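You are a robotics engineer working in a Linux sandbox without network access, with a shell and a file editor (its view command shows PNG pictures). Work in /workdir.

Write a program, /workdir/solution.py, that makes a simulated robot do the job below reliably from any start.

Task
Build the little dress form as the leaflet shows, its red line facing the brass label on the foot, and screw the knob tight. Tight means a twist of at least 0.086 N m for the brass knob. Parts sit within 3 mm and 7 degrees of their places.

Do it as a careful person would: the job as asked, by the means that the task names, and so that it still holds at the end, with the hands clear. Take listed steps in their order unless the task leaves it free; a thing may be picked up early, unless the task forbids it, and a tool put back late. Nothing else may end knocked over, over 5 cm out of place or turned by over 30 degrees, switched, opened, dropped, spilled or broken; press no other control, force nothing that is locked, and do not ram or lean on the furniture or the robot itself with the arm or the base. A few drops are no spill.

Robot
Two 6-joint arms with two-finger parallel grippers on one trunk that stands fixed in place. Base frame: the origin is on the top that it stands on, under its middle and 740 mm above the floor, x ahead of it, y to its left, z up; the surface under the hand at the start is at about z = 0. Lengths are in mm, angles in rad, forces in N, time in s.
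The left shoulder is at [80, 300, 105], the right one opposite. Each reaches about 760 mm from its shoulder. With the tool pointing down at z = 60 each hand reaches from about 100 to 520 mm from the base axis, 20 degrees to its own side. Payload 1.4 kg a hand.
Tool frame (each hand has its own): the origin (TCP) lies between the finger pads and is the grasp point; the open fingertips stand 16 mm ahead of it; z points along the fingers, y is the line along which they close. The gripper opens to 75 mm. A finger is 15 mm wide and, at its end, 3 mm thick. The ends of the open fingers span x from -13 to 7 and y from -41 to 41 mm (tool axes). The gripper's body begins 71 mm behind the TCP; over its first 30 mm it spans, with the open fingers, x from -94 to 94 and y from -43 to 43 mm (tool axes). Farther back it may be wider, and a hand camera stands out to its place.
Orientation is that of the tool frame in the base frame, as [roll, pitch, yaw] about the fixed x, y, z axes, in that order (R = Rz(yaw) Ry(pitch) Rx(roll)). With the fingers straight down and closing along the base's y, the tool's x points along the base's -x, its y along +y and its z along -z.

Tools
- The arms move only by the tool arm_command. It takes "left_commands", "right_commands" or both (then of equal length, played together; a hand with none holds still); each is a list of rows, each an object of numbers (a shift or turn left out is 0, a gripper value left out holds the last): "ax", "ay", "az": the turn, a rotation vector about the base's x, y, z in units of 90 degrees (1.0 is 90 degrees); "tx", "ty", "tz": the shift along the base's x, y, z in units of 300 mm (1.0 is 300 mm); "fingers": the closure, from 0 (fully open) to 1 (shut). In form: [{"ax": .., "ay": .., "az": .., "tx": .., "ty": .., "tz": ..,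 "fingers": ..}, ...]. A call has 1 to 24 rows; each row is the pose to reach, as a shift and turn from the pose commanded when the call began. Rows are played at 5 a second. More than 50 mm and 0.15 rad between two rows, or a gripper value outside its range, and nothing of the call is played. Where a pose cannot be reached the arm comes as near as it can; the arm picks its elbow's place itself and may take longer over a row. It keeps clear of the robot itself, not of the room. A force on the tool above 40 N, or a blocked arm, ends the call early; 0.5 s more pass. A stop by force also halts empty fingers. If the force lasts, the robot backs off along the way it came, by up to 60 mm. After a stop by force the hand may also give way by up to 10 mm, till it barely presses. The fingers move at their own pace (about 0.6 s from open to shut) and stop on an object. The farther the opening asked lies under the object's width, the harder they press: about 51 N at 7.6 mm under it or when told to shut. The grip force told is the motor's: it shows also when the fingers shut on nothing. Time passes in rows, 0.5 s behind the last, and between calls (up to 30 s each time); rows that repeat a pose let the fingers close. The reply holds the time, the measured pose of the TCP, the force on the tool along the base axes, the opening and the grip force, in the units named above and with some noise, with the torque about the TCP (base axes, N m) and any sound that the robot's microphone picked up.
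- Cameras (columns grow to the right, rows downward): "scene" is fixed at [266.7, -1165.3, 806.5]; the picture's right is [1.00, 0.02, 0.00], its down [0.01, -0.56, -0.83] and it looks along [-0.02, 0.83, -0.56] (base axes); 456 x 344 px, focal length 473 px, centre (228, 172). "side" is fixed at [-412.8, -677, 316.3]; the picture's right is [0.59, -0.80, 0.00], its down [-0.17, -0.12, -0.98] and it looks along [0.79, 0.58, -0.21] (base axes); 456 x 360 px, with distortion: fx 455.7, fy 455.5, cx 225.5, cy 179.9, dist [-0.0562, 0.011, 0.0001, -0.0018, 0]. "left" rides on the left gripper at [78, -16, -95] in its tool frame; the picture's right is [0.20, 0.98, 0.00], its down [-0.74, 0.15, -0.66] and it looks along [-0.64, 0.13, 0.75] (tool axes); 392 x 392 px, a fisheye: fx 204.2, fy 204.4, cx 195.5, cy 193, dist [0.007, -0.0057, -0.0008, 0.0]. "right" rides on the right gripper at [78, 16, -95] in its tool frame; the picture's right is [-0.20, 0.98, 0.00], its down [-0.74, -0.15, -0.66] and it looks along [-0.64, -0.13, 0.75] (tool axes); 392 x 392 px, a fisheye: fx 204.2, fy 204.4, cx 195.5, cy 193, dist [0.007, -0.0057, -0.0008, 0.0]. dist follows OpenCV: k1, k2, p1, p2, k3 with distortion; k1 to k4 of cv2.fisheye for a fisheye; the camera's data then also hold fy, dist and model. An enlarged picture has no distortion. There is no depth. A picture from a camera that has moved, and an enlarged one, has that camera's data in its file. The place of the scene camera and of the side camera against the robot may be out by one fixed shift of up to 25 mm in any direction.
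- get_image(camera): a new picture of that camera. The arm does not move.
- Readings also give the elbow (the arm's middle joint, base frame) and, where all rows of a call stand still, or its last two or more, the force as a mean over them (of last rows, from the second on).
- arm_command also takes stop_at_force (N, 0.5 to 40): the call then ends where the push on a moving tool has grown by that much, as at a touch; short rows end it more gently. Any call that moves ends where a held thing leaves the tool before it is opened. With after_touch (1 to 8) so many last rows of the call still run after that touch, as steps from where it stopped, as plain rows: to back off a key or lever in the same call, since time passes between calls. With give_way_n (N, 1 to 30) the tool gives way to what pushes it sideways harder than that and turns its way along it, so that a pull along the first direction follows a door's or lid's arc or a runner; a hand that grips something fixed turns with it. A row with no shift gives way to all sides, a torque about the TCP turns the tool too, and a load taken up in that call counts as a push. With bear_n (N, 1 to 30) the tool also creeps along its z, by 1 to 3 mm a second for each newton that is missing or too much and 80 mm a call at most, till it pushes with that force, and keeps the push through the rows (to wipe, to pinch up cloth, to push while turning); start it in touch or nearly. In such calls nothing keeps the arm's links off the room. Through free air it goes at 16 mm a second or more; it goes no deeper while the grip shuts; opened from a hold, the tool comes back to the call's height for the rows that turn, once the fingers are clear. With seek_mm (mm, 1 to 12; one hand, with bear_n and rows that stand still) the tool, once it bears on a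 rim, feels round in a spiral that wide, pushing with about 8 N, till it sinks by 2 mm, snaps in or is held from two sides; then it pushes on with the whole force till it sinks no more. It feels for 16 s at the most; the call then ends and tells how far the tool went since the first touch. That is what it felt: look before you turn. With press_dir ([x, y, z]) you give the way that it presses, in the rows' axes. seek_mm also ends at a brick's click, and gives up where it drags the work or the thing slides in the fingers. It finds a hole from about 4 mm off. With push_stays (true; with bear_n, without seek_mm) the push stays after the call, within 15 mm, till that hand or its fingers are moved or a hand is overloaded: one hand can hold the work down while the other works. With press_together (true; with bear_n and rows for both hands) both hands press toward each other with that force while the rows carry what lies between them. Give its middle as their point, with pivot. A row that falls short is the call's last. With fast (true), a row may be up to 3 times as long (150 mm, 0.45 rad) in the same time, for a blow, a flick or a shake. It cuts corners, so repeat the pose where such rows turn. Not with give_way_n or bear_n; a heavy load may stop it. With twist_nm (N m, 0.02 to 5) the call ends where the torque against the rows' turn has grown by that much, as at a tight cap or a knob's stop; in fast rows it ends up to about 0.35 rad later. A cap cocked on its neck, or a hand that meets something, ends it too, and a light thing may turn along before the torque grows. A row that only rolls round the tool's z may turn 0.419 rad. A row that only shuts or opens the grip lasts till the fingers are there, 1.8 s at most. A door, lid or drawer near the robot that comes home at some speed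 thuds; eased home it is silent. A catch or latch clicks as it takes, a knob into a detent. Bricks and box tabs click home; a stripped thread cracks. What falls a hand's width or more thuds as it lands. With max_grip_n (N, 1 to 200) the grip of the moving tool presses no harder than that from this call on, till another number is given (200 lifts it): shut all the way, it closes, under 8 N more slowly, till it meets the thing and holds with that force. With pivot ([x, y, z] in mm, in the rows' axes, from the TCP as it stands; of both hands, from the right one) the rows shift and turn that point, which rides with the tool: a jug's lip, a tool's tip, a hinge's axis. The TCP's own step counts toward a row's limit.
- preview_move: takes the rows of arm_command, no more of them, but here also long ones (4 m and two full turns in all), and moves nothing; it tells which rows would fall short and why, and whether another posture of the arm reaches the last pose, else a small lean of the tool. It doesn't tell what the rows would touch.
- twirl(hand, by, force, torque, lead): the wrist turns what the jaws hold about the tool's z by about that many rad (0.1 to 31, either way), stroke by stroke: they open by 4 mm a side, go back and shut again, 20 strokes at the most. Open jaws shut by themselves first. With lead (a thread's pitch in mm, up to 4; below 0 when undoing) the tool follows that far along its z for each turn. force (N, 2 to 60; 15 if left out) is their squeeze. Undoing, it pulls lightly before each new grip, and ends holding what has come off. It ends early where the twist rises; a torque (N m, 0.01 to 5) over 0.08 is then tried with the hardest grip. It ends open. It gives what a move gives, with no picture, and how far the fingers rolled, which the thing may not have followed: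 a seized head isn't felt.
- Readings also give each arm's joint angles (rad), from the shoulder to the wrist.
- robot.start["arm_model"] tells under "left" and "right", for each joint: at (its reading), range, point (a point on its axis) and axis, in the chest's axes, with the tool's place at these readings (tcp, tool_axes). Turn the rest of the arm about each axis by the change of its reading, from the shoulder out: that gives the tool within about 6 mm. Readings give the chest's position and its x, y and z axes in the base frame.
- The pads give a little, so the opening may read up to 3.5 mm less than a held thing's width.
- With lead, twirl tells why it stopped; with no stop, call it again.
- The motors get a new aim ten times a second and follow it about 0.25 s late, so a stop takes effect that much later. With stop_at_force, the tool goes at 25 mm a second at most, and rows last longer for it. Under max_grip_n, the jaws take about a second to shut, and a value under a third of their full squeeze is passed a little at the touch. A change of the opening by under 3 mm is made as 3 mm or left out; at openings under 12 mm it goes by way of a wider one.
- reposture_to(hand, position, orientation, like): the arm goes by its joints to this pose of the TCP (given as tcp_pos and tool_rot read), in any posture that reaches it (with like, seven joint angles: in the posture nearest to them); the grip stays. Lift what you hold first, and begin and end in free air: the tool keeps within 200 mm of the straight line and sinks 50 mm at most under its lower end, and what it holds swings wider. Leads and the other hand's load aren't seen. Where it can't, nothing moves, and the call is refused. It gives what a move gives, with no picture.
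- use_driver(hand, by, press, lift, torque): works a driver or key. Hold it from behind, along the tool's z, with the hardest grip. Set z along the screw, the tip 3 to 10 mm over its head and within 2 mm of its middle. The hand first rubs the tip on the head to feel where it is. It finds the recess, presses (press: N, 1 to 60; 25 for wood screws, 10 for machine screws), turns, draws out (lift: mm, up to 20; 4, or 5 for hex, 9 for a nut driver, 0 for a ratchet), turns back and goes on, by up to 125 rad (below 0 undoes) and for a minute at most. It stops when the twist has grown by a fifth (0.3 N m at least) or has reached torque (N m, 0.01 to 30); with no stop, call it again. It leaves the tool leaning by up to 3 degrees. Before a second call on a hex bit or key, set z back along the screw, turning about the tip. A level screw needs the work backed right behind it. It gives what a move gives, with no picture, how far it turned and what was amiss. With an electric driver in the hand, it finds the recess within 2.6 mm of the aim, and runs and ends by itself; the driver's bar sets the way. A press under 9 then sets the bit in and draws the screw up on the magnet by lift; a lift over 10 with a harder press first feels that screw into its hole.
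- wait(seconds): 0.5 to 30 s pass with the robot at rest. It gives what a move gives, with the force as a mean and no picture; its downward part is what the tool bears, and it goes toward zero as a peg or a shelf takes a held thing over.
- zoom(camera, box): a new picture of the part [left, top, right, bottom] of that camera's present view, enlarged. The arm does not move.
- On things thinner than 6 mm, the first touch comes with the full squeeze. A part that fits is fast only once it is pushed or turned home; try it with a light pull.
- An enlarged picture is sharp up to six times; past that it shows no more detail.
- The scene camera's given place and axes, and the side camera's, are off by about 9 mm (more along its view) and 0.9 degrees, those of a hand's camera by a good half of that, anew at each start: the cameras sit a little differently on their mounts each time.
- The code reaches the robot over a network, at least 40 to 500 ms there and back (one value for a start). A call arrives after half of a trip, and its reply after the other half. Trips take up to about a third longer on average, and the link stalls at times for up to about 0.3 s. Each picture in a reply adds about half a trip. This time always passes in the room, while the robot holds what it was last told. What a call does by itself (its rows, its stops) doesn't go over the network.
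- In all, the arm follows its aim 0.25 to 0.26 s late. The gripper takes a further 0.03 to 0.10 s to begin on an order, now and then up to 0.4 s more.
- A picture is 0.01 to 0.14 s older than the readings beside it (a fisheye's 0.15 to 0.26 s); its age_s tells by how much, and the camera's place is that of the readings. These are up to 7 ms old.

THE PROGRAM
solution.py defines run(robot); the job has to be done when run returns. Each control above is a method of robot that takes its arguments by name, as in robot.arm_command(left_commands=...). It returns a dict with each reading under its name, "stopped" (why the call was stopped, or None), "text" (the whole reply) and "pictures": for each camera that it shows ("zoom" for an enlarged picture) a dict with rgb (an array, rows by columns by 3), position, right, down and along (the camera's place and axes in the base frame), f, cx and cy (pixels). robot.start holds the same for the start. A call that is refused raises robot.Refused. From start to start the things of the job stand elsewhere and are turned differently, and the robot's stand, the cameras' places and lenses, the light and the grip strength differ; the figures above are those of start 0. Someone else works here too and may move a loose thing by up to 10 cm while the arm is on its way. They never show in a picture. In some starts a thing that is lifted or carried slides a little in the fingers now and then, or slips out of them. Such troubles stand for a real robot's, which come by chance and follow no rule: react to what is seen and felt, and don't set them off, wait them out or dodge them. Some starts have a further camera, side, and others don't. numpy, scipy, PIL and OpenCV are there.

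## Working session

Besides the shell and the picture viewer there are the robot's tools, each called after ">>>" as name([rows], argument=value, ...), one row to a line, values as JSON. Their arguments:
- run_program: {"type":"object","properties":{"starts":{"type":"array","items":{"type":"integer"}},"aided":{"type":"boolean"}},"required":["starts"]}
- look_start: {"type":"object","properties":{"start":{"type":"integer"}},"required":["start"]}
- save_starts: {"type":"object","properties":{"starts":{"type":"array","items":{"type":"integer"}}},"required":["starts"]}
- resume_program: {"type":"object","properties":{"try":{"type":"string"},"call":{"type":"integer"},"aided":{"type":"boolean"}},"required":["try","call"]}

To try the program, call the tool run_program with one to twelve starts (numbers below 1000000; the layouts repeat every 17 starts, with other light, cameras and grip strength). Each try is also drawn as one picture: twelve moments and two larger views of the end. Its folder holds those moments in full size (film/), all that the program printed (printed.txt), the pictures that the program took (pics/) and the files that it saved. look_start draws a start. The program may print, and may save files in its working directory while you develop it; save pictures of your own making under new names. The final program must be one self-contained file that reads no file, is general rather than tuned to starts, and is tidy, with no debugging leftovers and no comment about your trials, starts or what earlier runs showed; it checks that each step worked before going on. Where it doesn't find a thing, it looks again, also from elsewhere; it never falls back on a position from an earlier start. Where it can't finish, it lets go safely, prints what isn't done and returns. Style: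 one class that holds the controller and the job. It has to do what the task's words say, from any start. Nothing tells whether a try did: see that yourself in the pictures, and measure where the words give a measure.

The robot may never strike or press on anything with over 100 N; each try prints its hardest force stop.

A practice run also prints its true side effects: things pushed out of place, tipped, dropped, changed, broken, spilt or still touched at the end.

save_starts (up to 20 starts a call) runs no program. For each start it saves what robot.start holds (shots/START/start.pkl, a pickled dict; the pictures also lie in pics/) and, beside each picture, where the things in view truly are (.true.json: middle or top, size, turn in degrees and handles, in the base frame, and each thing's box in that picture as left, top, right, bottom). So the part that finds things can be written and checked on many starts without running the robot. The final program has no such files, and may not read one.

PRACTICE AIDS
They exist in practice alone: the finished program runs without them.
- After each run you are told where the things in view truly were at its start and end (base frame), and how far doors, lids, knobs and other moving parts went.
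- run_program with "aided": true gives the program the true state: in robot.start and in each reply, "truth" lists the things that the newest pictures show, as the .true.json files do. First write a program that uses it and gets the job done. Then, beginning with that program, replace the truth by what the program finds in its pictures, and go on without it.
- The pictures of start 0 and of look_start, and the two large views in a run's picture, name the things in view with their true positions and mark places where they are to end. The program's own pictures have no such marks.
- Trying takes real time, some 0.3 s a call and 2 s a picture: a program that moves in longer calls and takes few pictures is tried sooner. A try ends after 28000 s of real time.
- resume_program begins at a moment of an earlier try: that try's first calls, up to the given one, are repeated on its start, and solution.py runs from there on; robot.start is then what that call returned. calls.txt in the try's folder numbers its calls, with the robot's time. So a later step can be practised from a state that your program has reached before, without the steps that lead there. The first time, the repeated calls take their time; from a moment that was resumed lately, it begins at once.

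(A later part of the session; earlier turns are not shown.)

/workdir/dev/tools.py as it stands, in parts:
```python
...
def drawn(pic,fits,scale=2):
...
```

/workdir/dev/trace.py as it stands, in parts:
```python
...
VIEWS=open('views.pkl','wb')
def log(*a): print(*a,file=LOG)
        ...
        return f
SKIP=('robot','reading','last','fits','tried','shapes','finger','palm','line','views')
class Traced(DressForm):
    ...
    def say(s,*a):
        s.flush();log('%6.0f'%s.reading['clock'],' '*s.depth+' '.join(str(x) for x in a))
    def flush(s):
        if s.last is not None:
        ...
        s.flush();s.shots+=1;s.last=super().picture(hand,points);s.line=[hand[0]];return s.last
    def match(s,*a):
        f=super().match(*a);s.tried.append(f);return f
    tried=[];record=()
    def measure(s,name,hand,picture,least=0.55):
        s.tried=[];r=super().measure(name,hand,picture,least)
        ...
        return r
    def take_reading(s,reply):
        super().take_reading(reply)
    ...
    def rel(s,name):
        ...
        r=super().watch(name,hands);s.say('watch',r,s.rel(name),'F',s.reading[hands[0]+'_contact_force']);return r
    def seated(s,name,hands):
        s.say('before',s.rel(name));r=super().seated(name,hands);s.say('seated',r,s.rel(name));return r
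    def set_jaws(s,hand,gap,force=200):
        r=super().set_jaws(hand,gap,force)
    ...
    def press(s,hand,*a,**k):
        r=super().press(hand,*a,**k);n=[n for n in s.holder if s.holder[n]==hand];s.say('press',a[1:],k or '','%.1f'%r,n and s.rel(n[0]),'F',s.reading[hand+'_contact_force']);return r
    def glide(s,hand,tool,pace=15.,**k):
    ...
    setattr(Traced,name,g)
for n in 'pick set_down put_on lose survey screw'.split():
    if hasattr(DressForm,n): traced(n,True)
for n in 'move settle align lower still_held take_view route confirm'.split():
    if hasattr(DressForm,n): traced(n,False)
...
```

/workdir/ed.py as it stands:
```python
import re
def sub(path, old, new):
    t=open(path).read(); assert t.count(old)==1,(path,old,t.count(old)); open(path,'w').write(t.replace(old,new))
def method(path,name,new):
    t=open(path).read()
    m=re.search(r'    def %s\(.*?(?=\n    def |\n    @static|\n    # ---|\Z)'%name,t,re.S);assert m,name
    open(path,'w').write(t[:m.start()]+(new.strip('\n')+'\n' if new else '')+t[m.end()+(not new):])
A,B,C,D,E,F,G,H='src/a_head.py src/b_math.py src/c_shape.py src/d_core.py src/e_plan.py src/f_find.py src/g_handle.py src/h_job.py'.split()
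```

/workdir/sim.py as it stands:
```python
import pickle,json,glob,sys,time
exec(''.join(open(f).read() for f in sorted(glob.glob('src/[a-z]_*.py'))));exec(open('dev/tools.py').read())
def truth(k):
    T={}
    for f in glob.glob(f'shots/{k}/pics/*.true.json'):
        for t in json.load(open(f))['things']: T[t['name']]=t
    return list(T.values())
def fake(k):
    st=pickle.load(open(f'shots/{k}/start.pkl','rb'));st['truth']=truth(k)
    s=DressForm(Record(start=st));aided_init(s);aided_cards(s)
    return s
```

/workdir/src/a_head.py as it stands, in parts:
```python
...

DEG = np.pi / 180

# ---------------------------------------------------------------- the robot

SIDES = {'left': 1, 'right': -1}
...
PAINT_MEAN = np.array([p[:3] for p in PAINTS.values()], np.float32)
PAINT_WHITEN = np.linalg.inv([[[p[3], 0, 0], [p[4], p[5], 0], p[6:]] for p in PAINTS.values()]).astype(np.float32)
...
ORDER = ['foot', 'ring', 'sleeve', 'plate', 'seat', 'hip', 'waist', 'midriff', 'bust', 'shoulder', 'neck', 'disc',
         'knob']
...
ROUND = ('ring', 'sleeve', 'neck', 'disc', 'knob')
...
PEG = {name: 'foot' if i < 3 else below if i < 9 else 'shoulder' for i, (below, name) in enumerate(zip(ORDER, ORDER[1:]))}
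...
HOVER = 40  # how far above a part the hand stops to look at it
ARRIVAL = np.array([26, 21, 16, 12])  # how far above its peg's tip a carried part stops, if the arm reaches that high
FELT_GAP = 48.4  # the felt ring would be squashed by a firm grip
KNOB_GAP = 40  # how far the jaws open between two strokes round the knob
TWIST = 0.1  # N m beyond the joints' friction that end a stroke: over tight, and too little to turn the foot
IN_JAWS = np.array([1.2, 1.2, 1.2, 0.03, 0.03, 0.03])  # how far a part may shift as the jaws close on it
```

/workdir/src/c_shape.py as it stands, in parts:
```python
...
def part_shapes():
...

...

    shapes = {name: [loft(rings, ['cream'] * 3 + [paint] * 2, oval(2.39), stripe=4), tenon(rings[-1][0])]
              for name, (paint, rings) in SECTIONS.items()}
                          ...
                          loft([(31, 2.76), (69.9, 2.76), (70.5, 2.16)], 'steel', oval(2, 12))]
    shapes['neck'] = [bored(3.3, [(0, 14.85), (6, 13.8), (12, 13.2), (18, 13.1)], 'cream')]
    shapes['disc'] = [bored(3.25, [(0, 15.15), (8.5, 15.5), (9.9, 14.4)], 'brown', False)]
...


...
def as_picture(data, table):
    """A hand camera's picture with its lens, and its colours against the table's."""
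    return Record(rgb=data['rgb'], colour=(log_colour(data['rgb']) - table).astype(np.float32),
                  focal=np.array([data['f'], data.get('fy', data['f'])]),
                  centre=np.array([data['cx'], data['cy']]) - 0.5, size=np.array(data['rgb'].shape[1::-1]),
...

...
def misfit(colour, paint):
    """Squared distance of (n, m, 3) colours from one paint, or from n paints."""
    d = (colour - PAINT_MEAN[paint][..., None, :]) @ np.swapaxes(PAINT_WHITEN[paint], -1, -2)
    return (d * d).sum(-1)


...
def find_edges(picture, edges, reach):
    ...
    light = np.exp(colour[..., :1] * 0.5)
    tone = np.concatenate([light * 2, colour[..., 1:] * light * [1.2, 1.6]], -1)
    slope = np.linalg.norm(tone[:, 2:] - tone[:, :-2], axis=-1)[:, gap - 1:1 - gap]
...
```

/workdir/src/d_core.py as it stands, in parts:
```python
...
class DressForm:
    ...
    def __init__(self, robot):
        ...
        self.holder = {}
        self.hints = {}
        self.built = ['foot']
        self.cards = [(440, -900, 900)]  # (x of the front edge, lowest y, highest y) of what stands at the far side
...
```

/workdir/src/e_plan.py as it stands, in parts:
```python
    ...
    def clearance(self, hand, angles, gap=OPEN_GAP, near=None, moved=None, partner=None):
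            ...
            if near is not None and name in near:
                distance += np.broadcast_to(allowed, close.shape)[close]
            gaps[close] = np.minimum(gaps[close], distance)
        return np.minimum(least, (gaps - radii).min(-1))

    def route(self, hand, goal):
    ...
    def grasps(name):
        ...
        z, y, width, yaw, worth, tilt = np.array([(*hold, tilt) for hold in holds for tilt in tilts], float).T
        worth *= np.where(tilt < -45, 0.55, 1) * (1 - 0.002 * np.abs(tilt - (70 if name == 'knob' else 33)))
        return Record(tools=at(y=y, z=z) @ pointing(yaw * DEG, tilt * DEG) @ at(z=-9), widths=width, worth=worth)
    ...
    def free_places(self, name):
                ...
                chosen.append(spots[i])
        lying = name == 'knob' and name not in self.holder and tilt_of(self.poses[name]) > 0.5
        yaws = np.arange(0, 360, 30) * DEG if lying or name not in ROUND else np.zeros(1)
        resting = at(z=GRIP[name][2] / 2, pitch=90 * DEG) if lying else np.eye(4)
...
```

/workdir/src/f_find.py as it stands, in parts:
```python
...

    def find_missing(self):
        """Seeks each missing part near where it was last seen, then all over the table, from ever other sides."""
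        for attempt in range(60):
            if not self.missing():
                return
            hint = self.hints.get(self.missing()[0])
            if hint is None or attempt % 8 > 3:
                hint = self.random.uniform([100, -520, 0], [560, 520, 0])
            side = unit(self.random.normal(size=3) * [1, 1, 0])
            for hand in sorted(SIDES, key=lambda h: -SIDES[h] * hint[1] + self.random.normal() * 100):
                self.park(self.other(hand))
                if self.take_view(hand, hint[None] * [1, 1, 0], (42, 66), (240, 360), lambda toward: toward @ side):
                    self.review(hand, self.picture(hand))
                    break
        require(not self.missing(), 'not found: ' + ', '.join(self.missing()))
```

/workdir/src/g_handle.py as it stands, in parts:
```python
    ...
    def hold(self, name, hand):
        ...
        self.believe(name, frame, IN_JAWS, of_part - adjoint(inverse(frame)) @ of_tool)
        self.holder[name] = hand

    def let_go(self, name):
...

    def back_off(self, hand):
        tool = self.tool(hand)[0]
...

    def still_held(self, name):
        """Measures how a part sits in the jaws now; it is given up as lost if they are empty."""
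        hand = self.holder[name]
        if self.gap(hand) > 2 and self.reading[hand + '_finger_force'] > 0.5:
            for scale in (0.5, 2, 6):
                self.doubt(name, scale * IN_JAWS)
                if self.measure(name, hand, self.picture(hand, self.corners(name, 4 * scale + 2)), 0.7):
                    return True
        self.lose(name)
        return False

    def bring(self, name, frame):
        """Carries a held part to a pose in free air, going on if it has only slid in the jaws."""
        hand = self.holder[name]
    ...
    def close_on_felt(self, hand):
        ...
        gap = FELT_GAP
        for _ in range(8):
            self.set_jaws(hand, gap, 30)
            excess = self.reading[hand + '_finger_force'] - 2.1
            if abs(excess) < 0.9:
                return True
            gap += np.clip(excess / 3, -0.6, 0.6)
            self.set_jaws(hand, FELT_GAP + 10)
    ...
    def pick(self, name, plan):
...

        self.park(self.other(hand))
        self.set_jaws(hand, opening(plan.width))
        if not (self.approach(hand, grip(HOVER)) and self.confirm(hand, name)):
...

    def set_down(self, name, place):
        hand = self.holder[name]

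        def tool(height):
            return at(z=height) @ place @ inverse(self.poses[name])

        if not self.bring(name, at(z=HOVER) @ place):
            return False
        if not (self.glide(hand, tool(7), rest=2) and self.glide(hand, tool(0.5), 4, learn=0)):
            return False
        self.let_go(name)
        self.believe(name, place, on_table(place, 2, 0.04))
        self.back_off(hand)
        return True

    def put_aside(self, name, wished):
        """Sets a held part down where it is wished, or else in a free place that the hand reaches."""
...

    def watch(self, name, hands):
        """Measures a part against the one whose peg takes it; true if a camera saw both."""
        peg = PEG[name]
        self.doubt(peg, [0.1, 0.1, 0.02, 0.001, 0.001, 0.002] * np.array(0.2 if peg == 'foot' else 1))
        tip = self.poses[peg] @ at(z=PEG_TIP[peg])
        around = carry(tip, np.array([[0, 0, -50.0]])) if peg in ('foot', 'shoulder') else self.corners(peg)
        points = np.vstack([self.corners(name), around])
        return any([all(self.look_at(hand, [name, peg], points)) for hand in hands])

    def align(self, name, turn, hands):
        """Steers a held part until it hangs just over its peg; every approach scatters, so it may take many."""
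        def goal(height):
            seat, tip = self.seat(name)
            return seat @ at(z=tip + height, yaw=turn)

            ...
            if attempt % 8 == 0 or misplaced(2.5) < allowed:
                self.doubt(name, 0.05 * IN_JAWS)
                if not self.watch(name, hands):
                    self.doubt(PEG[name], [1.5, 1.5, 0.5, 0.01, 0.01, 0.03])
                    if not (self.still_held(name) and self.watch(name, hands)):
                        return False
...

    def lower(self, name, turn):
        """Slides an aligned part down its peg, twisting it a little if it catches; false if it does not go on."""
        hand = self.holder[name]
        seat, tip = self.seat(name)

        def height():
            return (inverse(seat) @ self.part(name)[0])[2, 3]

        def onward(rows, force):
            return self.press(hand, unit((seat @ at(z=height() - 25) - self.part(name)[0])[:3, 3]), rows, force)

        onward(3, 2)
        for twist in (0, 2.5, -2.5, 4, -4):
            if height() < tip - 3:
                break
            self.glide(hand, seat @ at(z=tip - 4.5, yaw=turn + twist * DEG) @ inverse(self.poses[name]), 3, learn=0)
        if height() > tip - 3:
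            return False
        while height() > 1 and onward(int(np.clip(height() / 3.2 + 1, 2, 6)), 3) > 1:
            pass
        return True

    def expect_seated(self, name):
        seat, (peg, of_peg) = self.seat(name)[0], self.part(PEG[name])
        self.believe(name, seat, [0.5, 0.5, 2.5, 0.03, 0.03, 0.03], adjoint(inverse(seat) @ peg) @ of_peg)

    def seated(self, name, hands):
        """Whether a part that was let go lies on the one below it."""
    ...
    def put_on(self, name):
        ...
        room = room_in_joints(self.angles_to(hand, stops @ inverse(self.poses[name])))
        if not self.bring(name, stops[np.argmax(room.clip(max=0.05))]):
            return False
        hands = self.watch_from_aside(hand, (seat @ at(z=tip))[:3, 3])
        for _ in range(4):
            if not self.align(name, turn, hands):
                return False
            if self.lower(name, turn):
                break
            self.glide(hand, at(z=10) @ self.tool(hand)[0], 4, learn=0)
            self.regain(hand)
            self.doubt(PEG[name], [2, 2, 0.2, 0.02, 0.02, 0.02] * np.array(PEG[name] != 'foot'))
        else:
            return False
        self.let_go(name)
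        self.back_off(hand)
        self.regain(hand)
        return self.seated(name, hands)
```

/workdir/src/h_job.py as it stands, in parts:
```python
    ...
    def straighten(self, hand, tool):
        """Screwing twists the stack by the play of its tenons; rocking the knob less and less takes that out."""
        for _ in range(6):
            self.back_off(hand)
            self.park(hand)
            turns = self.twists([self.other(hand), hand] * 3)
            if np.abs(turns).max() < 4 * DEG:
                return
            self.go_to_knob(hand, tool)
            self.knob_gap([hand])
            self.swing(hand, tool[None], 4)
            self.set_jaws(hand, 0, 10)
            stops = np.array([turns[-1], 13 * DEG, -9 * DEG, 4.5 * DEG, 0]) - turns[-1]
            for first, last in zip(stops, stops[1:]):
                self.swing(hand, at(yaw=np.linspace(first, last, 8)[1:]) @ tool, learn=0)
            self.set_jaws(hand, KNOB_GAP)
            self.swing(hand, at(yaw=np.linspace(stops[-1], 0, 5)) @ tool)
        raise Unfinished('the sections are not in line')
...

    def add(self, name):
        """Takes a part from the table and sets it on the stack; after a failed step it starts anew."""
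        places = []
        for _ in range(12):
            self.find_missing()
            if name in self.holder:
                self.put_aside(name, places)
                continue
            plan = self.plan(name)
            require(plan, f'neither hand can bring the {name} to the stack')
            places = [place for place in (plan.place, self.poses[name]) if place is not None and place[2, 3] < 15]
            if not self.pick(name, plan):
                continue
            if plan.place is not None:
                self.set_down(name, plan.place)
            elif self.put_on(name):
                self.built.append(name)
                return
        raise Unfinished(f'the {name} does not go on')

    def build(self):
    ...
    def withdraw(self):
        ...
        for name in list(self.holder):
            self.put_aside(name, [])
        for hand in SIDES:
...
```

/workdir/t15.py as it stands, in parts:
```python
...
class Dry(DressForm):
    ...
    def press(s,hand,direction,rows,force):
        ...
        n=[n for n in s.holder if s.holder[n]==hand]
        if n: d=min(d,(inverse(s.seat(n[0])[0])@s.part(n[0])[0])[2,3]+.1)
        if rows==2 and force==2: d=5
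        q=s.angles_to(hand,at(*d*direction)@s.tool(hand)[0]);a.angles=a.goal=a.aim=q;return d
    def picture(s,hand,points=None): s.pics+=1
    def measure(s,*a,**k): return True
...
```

View /workdir/v/a.png

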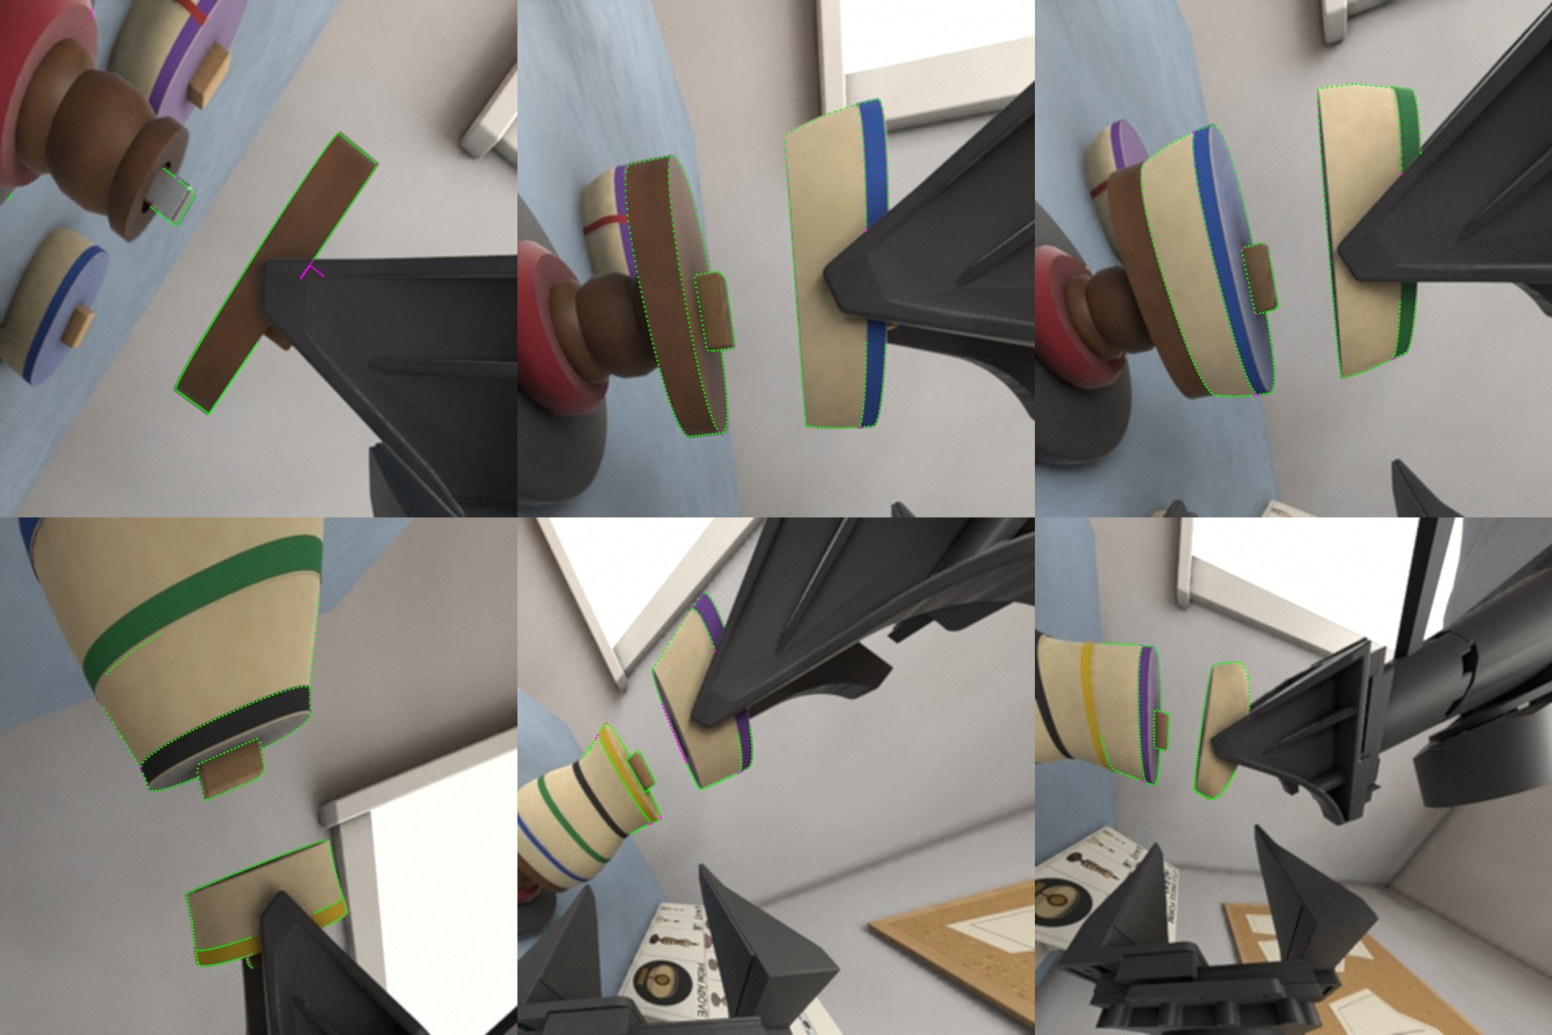

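```bash
cd /workdir && python - <<'E'
from ed import *
sub(C,"['cream'] * 3 + [paint] * 2","[paint, 'cream', 'cream', paint, paint]")
sub(C,"""    \"\"\"A hand camera's picture with its lens, and its colours against the table's.\"\"\"
    return Record(rgb=data['rgb'], colour=(log_colour(data['rgb']) - table).astype(np.float32),
""","""    \"\"\"A hand camera's picture with its lens, its colours against the table's, and how blown out they are.\"\"\"
    blown = ((data['rgb'].max(-1) - 232.0) / 18).clip(0, 1)
    return Record(rgb=data['rgb'], colour=np.dstack([log_colour(data['rgb']) - table, blown]).astype(np.float32),
""")
sub(C,"""    d = (colour - PAINT_MEAN[paint][..., None, :]) @ np.swapaxes(PAINT_WHITEN[paint], -1, -2)
    return (d * d).sum(-1)
""","""    off = colour[..., :3] - PAINT_MEAN[paint][..., None, :]
    off[..., 0] = np.maximum(off[..., 0], 0.35 * off[..., 0] - 0.4)  # shadows may be deep
    off[..., 1:] *= 1 - colour[..., 3:] * (off[..., 1:2] < 0)  # glare bleaches a warm tint
    return ((off @ np.swapaxes(PAINT_WHITEN[paint], -1, -2)) ** 2).sum(-1)
""")
sub(C,"colour[..., 1:] * light","colour[..., 1:3] * light")
sub(C,"    shapes['neck'] =","    shapes['stud'] = shapes['shoulder'][1:]\n    shapes['neck'] =")
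method(D,'measure','''
    def leeway(self, name):
        """How far a part may have been shifted unnoticed."""
        if name in self.holder:
            return 4 * IN_JAWS
        return ON_STACK if name in self.built[1:] else on_table(self.poses[name], 4, 0.08)

    def measure(self, name, hand, picture, least=0.55, shape=None):
        """Measures a part, or a shape on it, in a picture.  True if it is there, False if not, None if it is hidden."""
        frame, jacobian = self.in_view(name, hand)
        cov, blockers, shape = jacobian @ self.cov @ jacobian.T, self.blockers(hand, name), shape or name
        edges = self.edges(shape, frame, picture, blockers, 70)
        if edges is None:
            return None
        unsure = np.sqrt(np.median(((edges.jacobian @ cov) * edges.jacobian).sum(1)))
        if shape == name and edges.share < (0.2 if unsure > 3 else 0.05):
            return None

        def best_fit(cov, searches):
            starts = [np.zeros(6)] + [self.search(shape, frame, cov, picture, blockers)[0] for _ in range(searches)]
            fits = [self.match(shape, frame, cov, picture, blockers, start) for start in starts]
            return max(filter(None, fits), key=lambda fit: fit.quality, default=Record(quality=0))

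        fit = best_fit(cov, int(unsure > 1.2))
        if fit.quality < 0.85 and edges.share > 0.15:
            shifted = best_fit(cov + np.diag(self.leeway(name) ** 2), 2)
            if shifted.quality > max(fit.quality + 0.13, least + 0.15):
                self.doubt(name, self.leeway(name))
                fit = shifted
        if fit.quality < least:
            return False if edges.share > 0.25 else None
        self.absorb(fit, jacobian)
        return True
''')
sub(A,"# how far a part may shift as the jaws close on it\n","# how far a part may shift as the jaws close on it\nON_STACK = np.array([2, 2, 0.3, 0.012, 0.012, 0.05])  # how far a push may shift a part within the stack's play\n")
sub(E,"""                distance += np.broadcast_to(allowed, close.shape)[close]
""","""                distance += np.broadcast_to(allowed, close.shape)[close]
            elif near is None and name in self.built:
                distance -= 8  # the stack topples at a touch
""")
sub(E,"""        worth *= np.where(tilt < -45, 0.55, 1) *""","""        worth *= np.select([tilt < -45, tilt > 85], [0.55, 0.7], 1) *""")
sub(E,"""        lying = name == 'knob' and name not in self.holder and tilt_of(self.poses[name]) > 0.5
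""","""        lying = tilt_of(self.rested[name] if name in self.holder else self.poses[name]) > 0.5
""")
sub(D,"        self.hints = {}\n","        self.rested = {}  # where each part lay before it was last picked up\n        self.hints = {}  # where to seek a lost part first\n")
sub(G,"        self.holder[name] = hand\n","        self.holder[name], self.rested[name] = hand, part\n")
method(G,'still_held','''
    def still_held(self, name):
        """Measures how a part sits in the jaws now; it is given up as lost if they are empty."""
        hand = self.holder[name]
        if self.gap(hand) < 2 or self.reading[hand + '_finger_force'] < 0.5:
            self.lose(name)
            return False
        for scale in (0.6, 5):
            self.doubt(name, scale * IN_JAWS)
            if self.look_at(hand, [name], self.corners(name, 3 * scale + 6))[0]:
                break
        return True
''')
sub(G,"""            excess = self.reading[hand + '_finger_force'] - 2.1
            if abs(excess) < 0.9:
""","""            excess = self.reading[hand + '_finger_force'] - 1.55
            if abs(excess) < 0.6:
""")
sub(G,"for _ in range(8):\n            self.set_jaws(hand, gap, 30)","for _ in range(12):\n            self.set_jaws(hand, gap, 30)")
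sub(G,"np.clip(excess / 3, -0.6, 0.6)","np.clip(excess / 4, -0.4, 0.4)")
method(G,'set_down','''
    def set_down(self, name, place):
        hand = self.holder[name]
        if not (self.bring(name, at(z=HOVER) @ place) and self.glide(hand, at(z=8) @ place @ inverse(self.poses[name]), 10)):
            return False
        for _ in range(4):
            if self.press(hand, DOWN, 4, 2) < 8:
                break
        self.let_go(name)
        self.believe(name, place, on_table(place, 2, 0.04))
        self.back_off(hand)
        self.regain(hand)
        return True
''')
sub(A,"DEG = np.pi / 180\n","DEG = np.pi / 180\nDOWN = np.array([0, 0, -1])\n")
method(G,'put_aside','''
    def put_aside(self, name):
        """Sets a held part down where it came from, or else in a free place that the hand reaches."""
        hand, home = self.holder[name], self.rested[name]
        places = np.array([home] * (home[2, 3] < 20 and self.room_at(name, home[:3, 3])[0] > 30) + list(self.free_places(name)))
        places = (places[:, None] @ at(yaw=np.arange(0, 360 if name in ROUND else 1, 15) * DEG)).reshape(-1, 4, 4)
        scores = self.rate(hand, places @ inverse(self.poses[name]), [0, HOVER], opening(self.gap(hand)), near=[])
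        require(scores.max() > 0, f'there is no place to set the {name} down')
        return self.set_down(name, places[np.argmax(np.minimum(scores, 0.4))])
''')
sub(G,"places = np.array([home] * (home[2, 3] < 20 and self.room_at(name, home[:3, 3])[0] > 30) + list(self.free_places(name)))",
"places = list(self.free_places(name))\n        places = np.array([home] + places if home[2, 3] < 20 and self.room_at(name, home[:3, 3]) > 30 else places)")
method(G,'watch','''
    def watch(self, name, hands):
        """Measures a held part against the one whose peg takes it; true if a camera saw both."""
        peg = PEG[name]
        tip = self.poses[peg] @ at(z=PEG_TIP[peg])
        around = carry(tip, np.array([[0, 0, -50.0]])) if peg in ('foot', 'shoulder') else self.corners(peg)
        pictures = {hand: self.picture(hand, np.vstack([self.corners(name), around])) for hand in hands}
        for shape in (peg, 'stud' if peg == 'shoulder' else peg):
            self.doubt(name, 0.05 * IN_JAWS)
            self.doubt(peg, ON_STACK * {'foot': 0.01, 'stud': 0.2}.get(shape, 0.05))
            seen = [[self.measure(name, hand, picture), self.measure(peg, hand, picture, shape=shape)]
                    for hand, picture in pictures.items()]
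        return any(map(all, seen))
''')
sub(G,"""                self.doubt(name, 0.05 * IN_JAWS)
                if not self.watch(name, hands):
                    self.doubt(PEG[name], [1.5, 1.5, 0.5, 0.01, 0.01, 0.03])
""","""                if not self.watch(name, hands):
                    self.doubt(PEG[name], ON_STACK)
""")
method(G,'lower','''
    def lower(self, name, turn):
        """Slides an aligned part down its peg, twisting it a little if it catches; false if it does not go on."""
        hand = self.holder[name]
        seat, tip = self.seat(name)

        def height():
            return (inverse(seat) @ self.part(name)[0])[2, 3]

        def aside():
            return np.hypot(*(inverse(seat) @ self.part(name)[0])[:2, 3])

        def onward(rows, force):
            return self.press(hand, unit((seat @ at(z=height() - 25) - self.part(name)[0])[:3, 3]), rows, force)

        onward(3, 2)
        for twist in [0] if name in ROUND else [0, 2.5, -2.5, 4, -4]:
            if height() > tip - ENTERED and aside() < 2.5:
                self.glide(hand, seat @ at(z=tip - 4.5, yaw=turn + twist * DEG) @ inverse(self.poses[name]), 3, learn=0)
                if tip - ENTERED < height() < tip - 2.3:
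                    onward(2, 2)
        if height() > tip - ENTERED or aside() > 3.5:
            return False
        while height() > 1 and aside() < 4.5 and onward(int(np.clip(height() / 3.2 + 1, 2, 6)), 3) > 1:
            pass
        return aside() < 4.5 or height() < tip - 7
''')
sub(A,"FELT_GAP =","ENTERED = 4.2  # how far a part sinks below its peg's tip only if it is on it; the arm yields by less\nFELT_GAP =")
method(G,'seated','''
    def seek_on_stack(self, name, hands):
        """Measures a part that may lie on the stack; it counts as missing if it is not seen there."""
        self.expect_seated(name)
        for spread in (0, 1):
            self.doubt(name, spread * np.array([3, 3, 12, 0.12, 0.12, 0.1]))
            pictures = {hand: self.picture(hand, self.corners(name, 12 + 20 * spread)) for hand in hands}
            for hand, picture in pictures.items():
                self.measure(PEG[name], hand, picture)
            if any([self.measure(name, hand, picture, 0.65) for hand, picture in pictures.items()]):
                return
        del self.poses[name]

    def seated(self, name):
        """Whether a part lies properly on the one below it; the knob at first rests on the end of its thread."""
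        miss = step_of(inverse(self.seat(name)[0]) @ self.poses[name])
        return np.hypot(*miss[:2]) < 2 and -1.5 < miss[2] < (7.5 if name == 'knob' else 1.5) and np.hypot(*miss[3:5]) < 0.05
''')
sub(G,"""        for _ in range(4):
            if not self.align(name, turn, hands):
                return False
            if self.lower(name, turn):
                break
            self.glide(hand, at(z=10) @ self.tool(hand)[0], 4, learn=0)
            self.regain(hand)
            self.doubt(PEG[name], [2, 2, 0.2, 0.02, 0.02, 0.02] * np.array(PEG[name] != 'foot'))
        else:
            return False
        self.let_go(name)
        self.back_off(hand)
        self.regain(hand)
        return self.seated(name, hands)
""","""        for _ in range(6):
            if not self.align(name, turn, hands):
                break
            if self.lower(name, turn):
                self.hints[name] = seat[:3, 3]
                self.let_go(name)
                self.back_off(hand)
                self.regain(hand)
                return self.seek_on_stack(name, hands)
            self.lift(hand, 12)
            self.regain(hand)
            self.doubt(name, 0.5 * IN_JAWS)
            self.doubt(PEG[name], ON_STACK * (PEG[name] != 'foot'))
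        self.lift(hand, 25)
""")
sub(G,"""        if not self.bring(name, stops[np.argmax(room.clip(max=0.05))]):
            return False
""","""        if not self.bring(name, stops[np.argmax(room.clip(max=0.05))]):
            return
""")
sub(G,"""    def back_off(self, hand):""","""    def lift(self, hand, height):
        return any(self.glide(hand, at(z=share * height) @ self.tool(hand)[0], 5, learn=0) for share in (1, 0.6, 0.3))

    def back_off(self, hand):""")
method(H,'add','''
    def add(self, name):
        """Takes a part from the table and sets it on the stack; after a failed step it starts anew."""
        for _ in range(16):
            self.find_missing()
            if name in self.holder:
                self.put_aside(name)
            elif self.seated(name):
                return self.built.append(name)
            else:
                plan = self.plan(name)
                require(plan, f'neither hand can bring the {name} to the stack')
                if not self.pick(name, plan):
                    continue
                if plan.place is None:
                    self.put_on(name)
                else:
                    self.set_down(name, plan.place)
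        raise Unfinished(f'the {name} does not go on')
''')
sub(H,"self.put_aside(name, [])","self.put_aside(name)")
method(F,'find_missing','''
    def find_missing(self):
        """Seeks each missing part near where it was last seen, then all over the table, from ever other sides."""
        for attempt in range(60):
            if not self.missing():
                return
            name = self.missing()[0]
            fell_on_stack = name == ORDER[len(self.built)] and attempt % 6 == 1
            hint = self.hints.get(name)
            if hint is None or attempt % 12 > 5:
                hint = self.random.uniform([100, -520, 0], [560, 520, 0])
            if fell_on_stack:
                points, limits = (self.seat(name)[0] @ at(z=[-20, 50]))[:, :3, 3], [(5, 40), (160, 320)]
            else:
                points, limits = hint[None] * [1, 1, 0], [(42, 66), (240, 360)]
            side = unit(self.random.normal(size=3) * [1, 1, 0])
            for hand in sorted(SIDES, key=lambda h: -SIDES[h] * points[0, 1] + self.random.normal() * 100):
                if self.other(hand) not in self.holder.values():
                    self.park(self.other(hand))
                if self.take_view(hand, points, *limits, lambda toward: toward @ side):
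                    if fell_on_stack:
                        self.seek_on_stack(name, [hand])
                    self.review(hand, self.picture(hand))
                    break
        require(not self.missing(), 'not found: ' + ', '.join(self.missing()))
''')
sub(F,"""                if self.other(hand) not in self.holder.values():
                    self.park(self.other(hand))
""","""                self.park(self.other(hand))
""")
T='dev/trace.py'
t=open(T).read()
a=t.index("    def measure(");b=t.index("    def take_reading")
t=t[:a]+'''    def measure(s,name,hand,picture,least=0.55,shape=None):
        s.tried=[];s.used=None;s.jumped=False
        if s.record:
            frame,J=s.in_view(name,hand);ids={id(x):(n,i) for n,v in s.shapes.items() for i,x in enumerate(v) if n!='stud'};ids[id(s.finger)]='finger';ids[id(s.palm)]='palm'
            rec=(picture.call,name,shape,hand,name in s.holder,frame,J@s.cov@J.T,[(ids[id(x)],b.astype(np.float32),g) for x,b,g in s.blockers(hand,name)],s.arms[hand].table,s.leeway(name))
        s.inside=True;r=super().measure(name,hand,picture,least,shape);s.inside=False
        f=s.used or max([f for f in s.tried if f],key=lambda f:f.quality,default=None)
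        if f and s.record and picture.lens is None: pickle.dump(rec+(f.quality,f.change),VIEWS);VIEWS.flush()
        if f:
            if picture is s.last: s.fits=[g for g in s.fits if getattr(g,'name',0)!=name]+[f]
            else: picture.fits=[g for g in picture.fits if getattr(g,'name',0)!=name]+[f]
            f.name=name;(s.line if picture is s.last else picture.line).append('%s%s %.2f'%({True:'~' if s.jumped else '',False:'!',None:'?'}[r],(shape or name)[:4],f.quality))
        return r
    inside=False
    def doubt(s,name,spread):
        s.jumped=s.inside;super().doubt(name,spread)
    def absorb(s,fit,J):
        s.used=fit;super().absorb(fit,J)
'''+t[b:]
a=t.index("    def flush(s):");b=t.index("    def match(s")
t=t[:a]+'''    def flush(s,keep=0):
        if s.last is not None: s.last.fits,s.last.line=s.fits,s.line;s.older=s.older+[s.last]
        s.last=None;s.fits=[];s.line=[]
        while len(s.older)>keep:
            p=s.older[0];s.older=s.older[1:]
            if s.keep: cv2.imwrite('p%03d.jpg'%p.shot,drawn(p,p.fits)[...,::-1],[1,88])
            log('      ',' '*s.depth+'p%03d'%p.shot,' '.join(p.line))
    older=[]
    def picture(s,hand,points=None):
        s.flush(1);s.shots+=1;s.last=super().picture(hand,points);s.last.shot=s.shots;s.last.call=s.robot.calls;s.line=[hand[0]];return s.last
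'''+t[b:]
t=t.replace("'line','views')","'line','views','older','used')").replace("tried=[];record=()","tried=[];record=True")
t=t.replace("""    def seated(s,name,hands):
        s.say('before',s.rel(name));r=super().seated(name,hands);s.say('seated',r,s.rel(name));return r
""","""    def seek_on_stack(s,name,hands):
        super().seek_on_stack(name,hands);s.say('seated',name in s.poses and s.seated(name),name in s.poses and s.rel(name))
""").replace("n and s.rel(n[0])","n and 'foot' in s.poses and s.rel(n[0])")
open(T,'w').write(t)
sub('t15.py',"if n: d=min(d,","if n and direction is not DOWN: d=min(d,")
sub('t15.py',"        if rows==2 and force==2: d=5\n","        if rows==2 and force==2: d=5\n        if direction is DOWN: d=7.9\n")
E
(python t15.py 3 6 10 11 0 1 2 4 5 > v/o1 2>&1 &  python t15.py 7 8 9 12 13 14 15 16 > v/o2 2>&1; wait); cat v/o1 v/o2 | sed -E 's/\([-0-9 ]+\)//g; s/(rin|sle|pla|sea|hip|wai|mid|bus|sho|nec|dis)[lr]>?:[01]\.[0-9]+//g; s/ +/ /g' | cut -c1-200
```

```text
3 231 174 12s knol:0.91 NOWATCH
6 253 180 14s NOWATCH NOWATCH knol>:0.36 knor:0.93 NOWATCH
10 251 183 13s NOWATCH knor>:0.51 knor:0.98 NOWATCH
11 232 181 16s knol>:0.59 knor:0.94 
0 270 199 13s knor:0.61 
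1 269 199 14s knor>:0.58 knol:0.85 
2 257 193 15s knol:0.60 
4 242 187 10s knor:0.97 
5 248 187 12s knor:0.64 
7 245 187 13s knor>:0.57 knol:0.95 
8 244 187 12s knol:0.98 
9 209 169 8s knol:0.82 
12 271 199 14s knor>:0.57 knol:0.94 
13 242 187 13s knol>:0.49 knol:0.98 
14 246 187 14s knol>:0.58 knor:0.96 
15 246 187 10s knor:0.96 
16 270 199 15s knor:0.67 
```

```bash
cd /workdir && ls && wc -l src/*.py dev/*.py && cat mk mkr lg
```

```text
D.pkl
ba0.py
ba1.py
cand.npy
dev
ed.py
fixk.py
geo.pkl
k1.py
k2.py
k3.py
k4.py
kin.pkl
kin.py
kin2.py
kin3.py
kin4.pkl
kin4.py
kin5.py
kin6.py
lg
log.txt
maps.py
mk
mkr
mont.py
off.py
paint.pkl
pcol.py
pics
qs.py
res.pkl
runs
sh.py
shots
show.py
sim.py
solution.py
src
start0
t1.py
t10.py
t11.py
t12.py
t13.py
t14.py
t15.py
t16.py
t2.py
t3.py
t4.py
t5.py
t6.py
t7.py
t8.py
t9.py
tab.py
util.py
v
views.pkl
   122 src/a_head.py
   153 src/b_math.py
   229 src/c_shape.py
   370 src/d_core.py
   257 src/e_plan.py
   194 src/f_find.py
   252 src/g_handle.py
   139 src/h_job.py
    10 src/z_run.py
    23 dev/aid.py
    56 dev/e1.py
    60 dev/e2.py
    22 dev/e3.py
    12 dev/full.py
    57 dev/geo0.py
     2 dev/k1.py
    23 dev/k2.py
    22 dev/k3.py
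     9 dev/k4.py
   109 dev/lib0.py
    20 dev/s1.py
    58 dev/tools.py
   118 dev/trace.py
   148 dev/vis.py
    18 dev/x1.py
    24 dev/x2.py
    23 dev/x3.py
     5 dev/x4.py
    21 dev/x5.py
    20 dev/x6.py
    24 dev/x7.py
  2600 total
#!/bin/bash
cat src/[a-z]_*.py "$@" > solution.py
#!/bin/bash
# mkr RUN START CALL files...
d=$(printf 'runs/%03d_start%s' $1 $2); c=$3; shift 3
./mk "$@"; echo "STATE='$(base64 -w0 $d/state$c.pkl)'" >> solution.py
#!/bin/bash
# lg RUN START [pattern]
grep -v '^ *p[0-9]' $(printf 'runs/%03d_start%s' $1 $2)/log.txt | grep -E "${3:-.}" | cut -c1-${W:-125}
```

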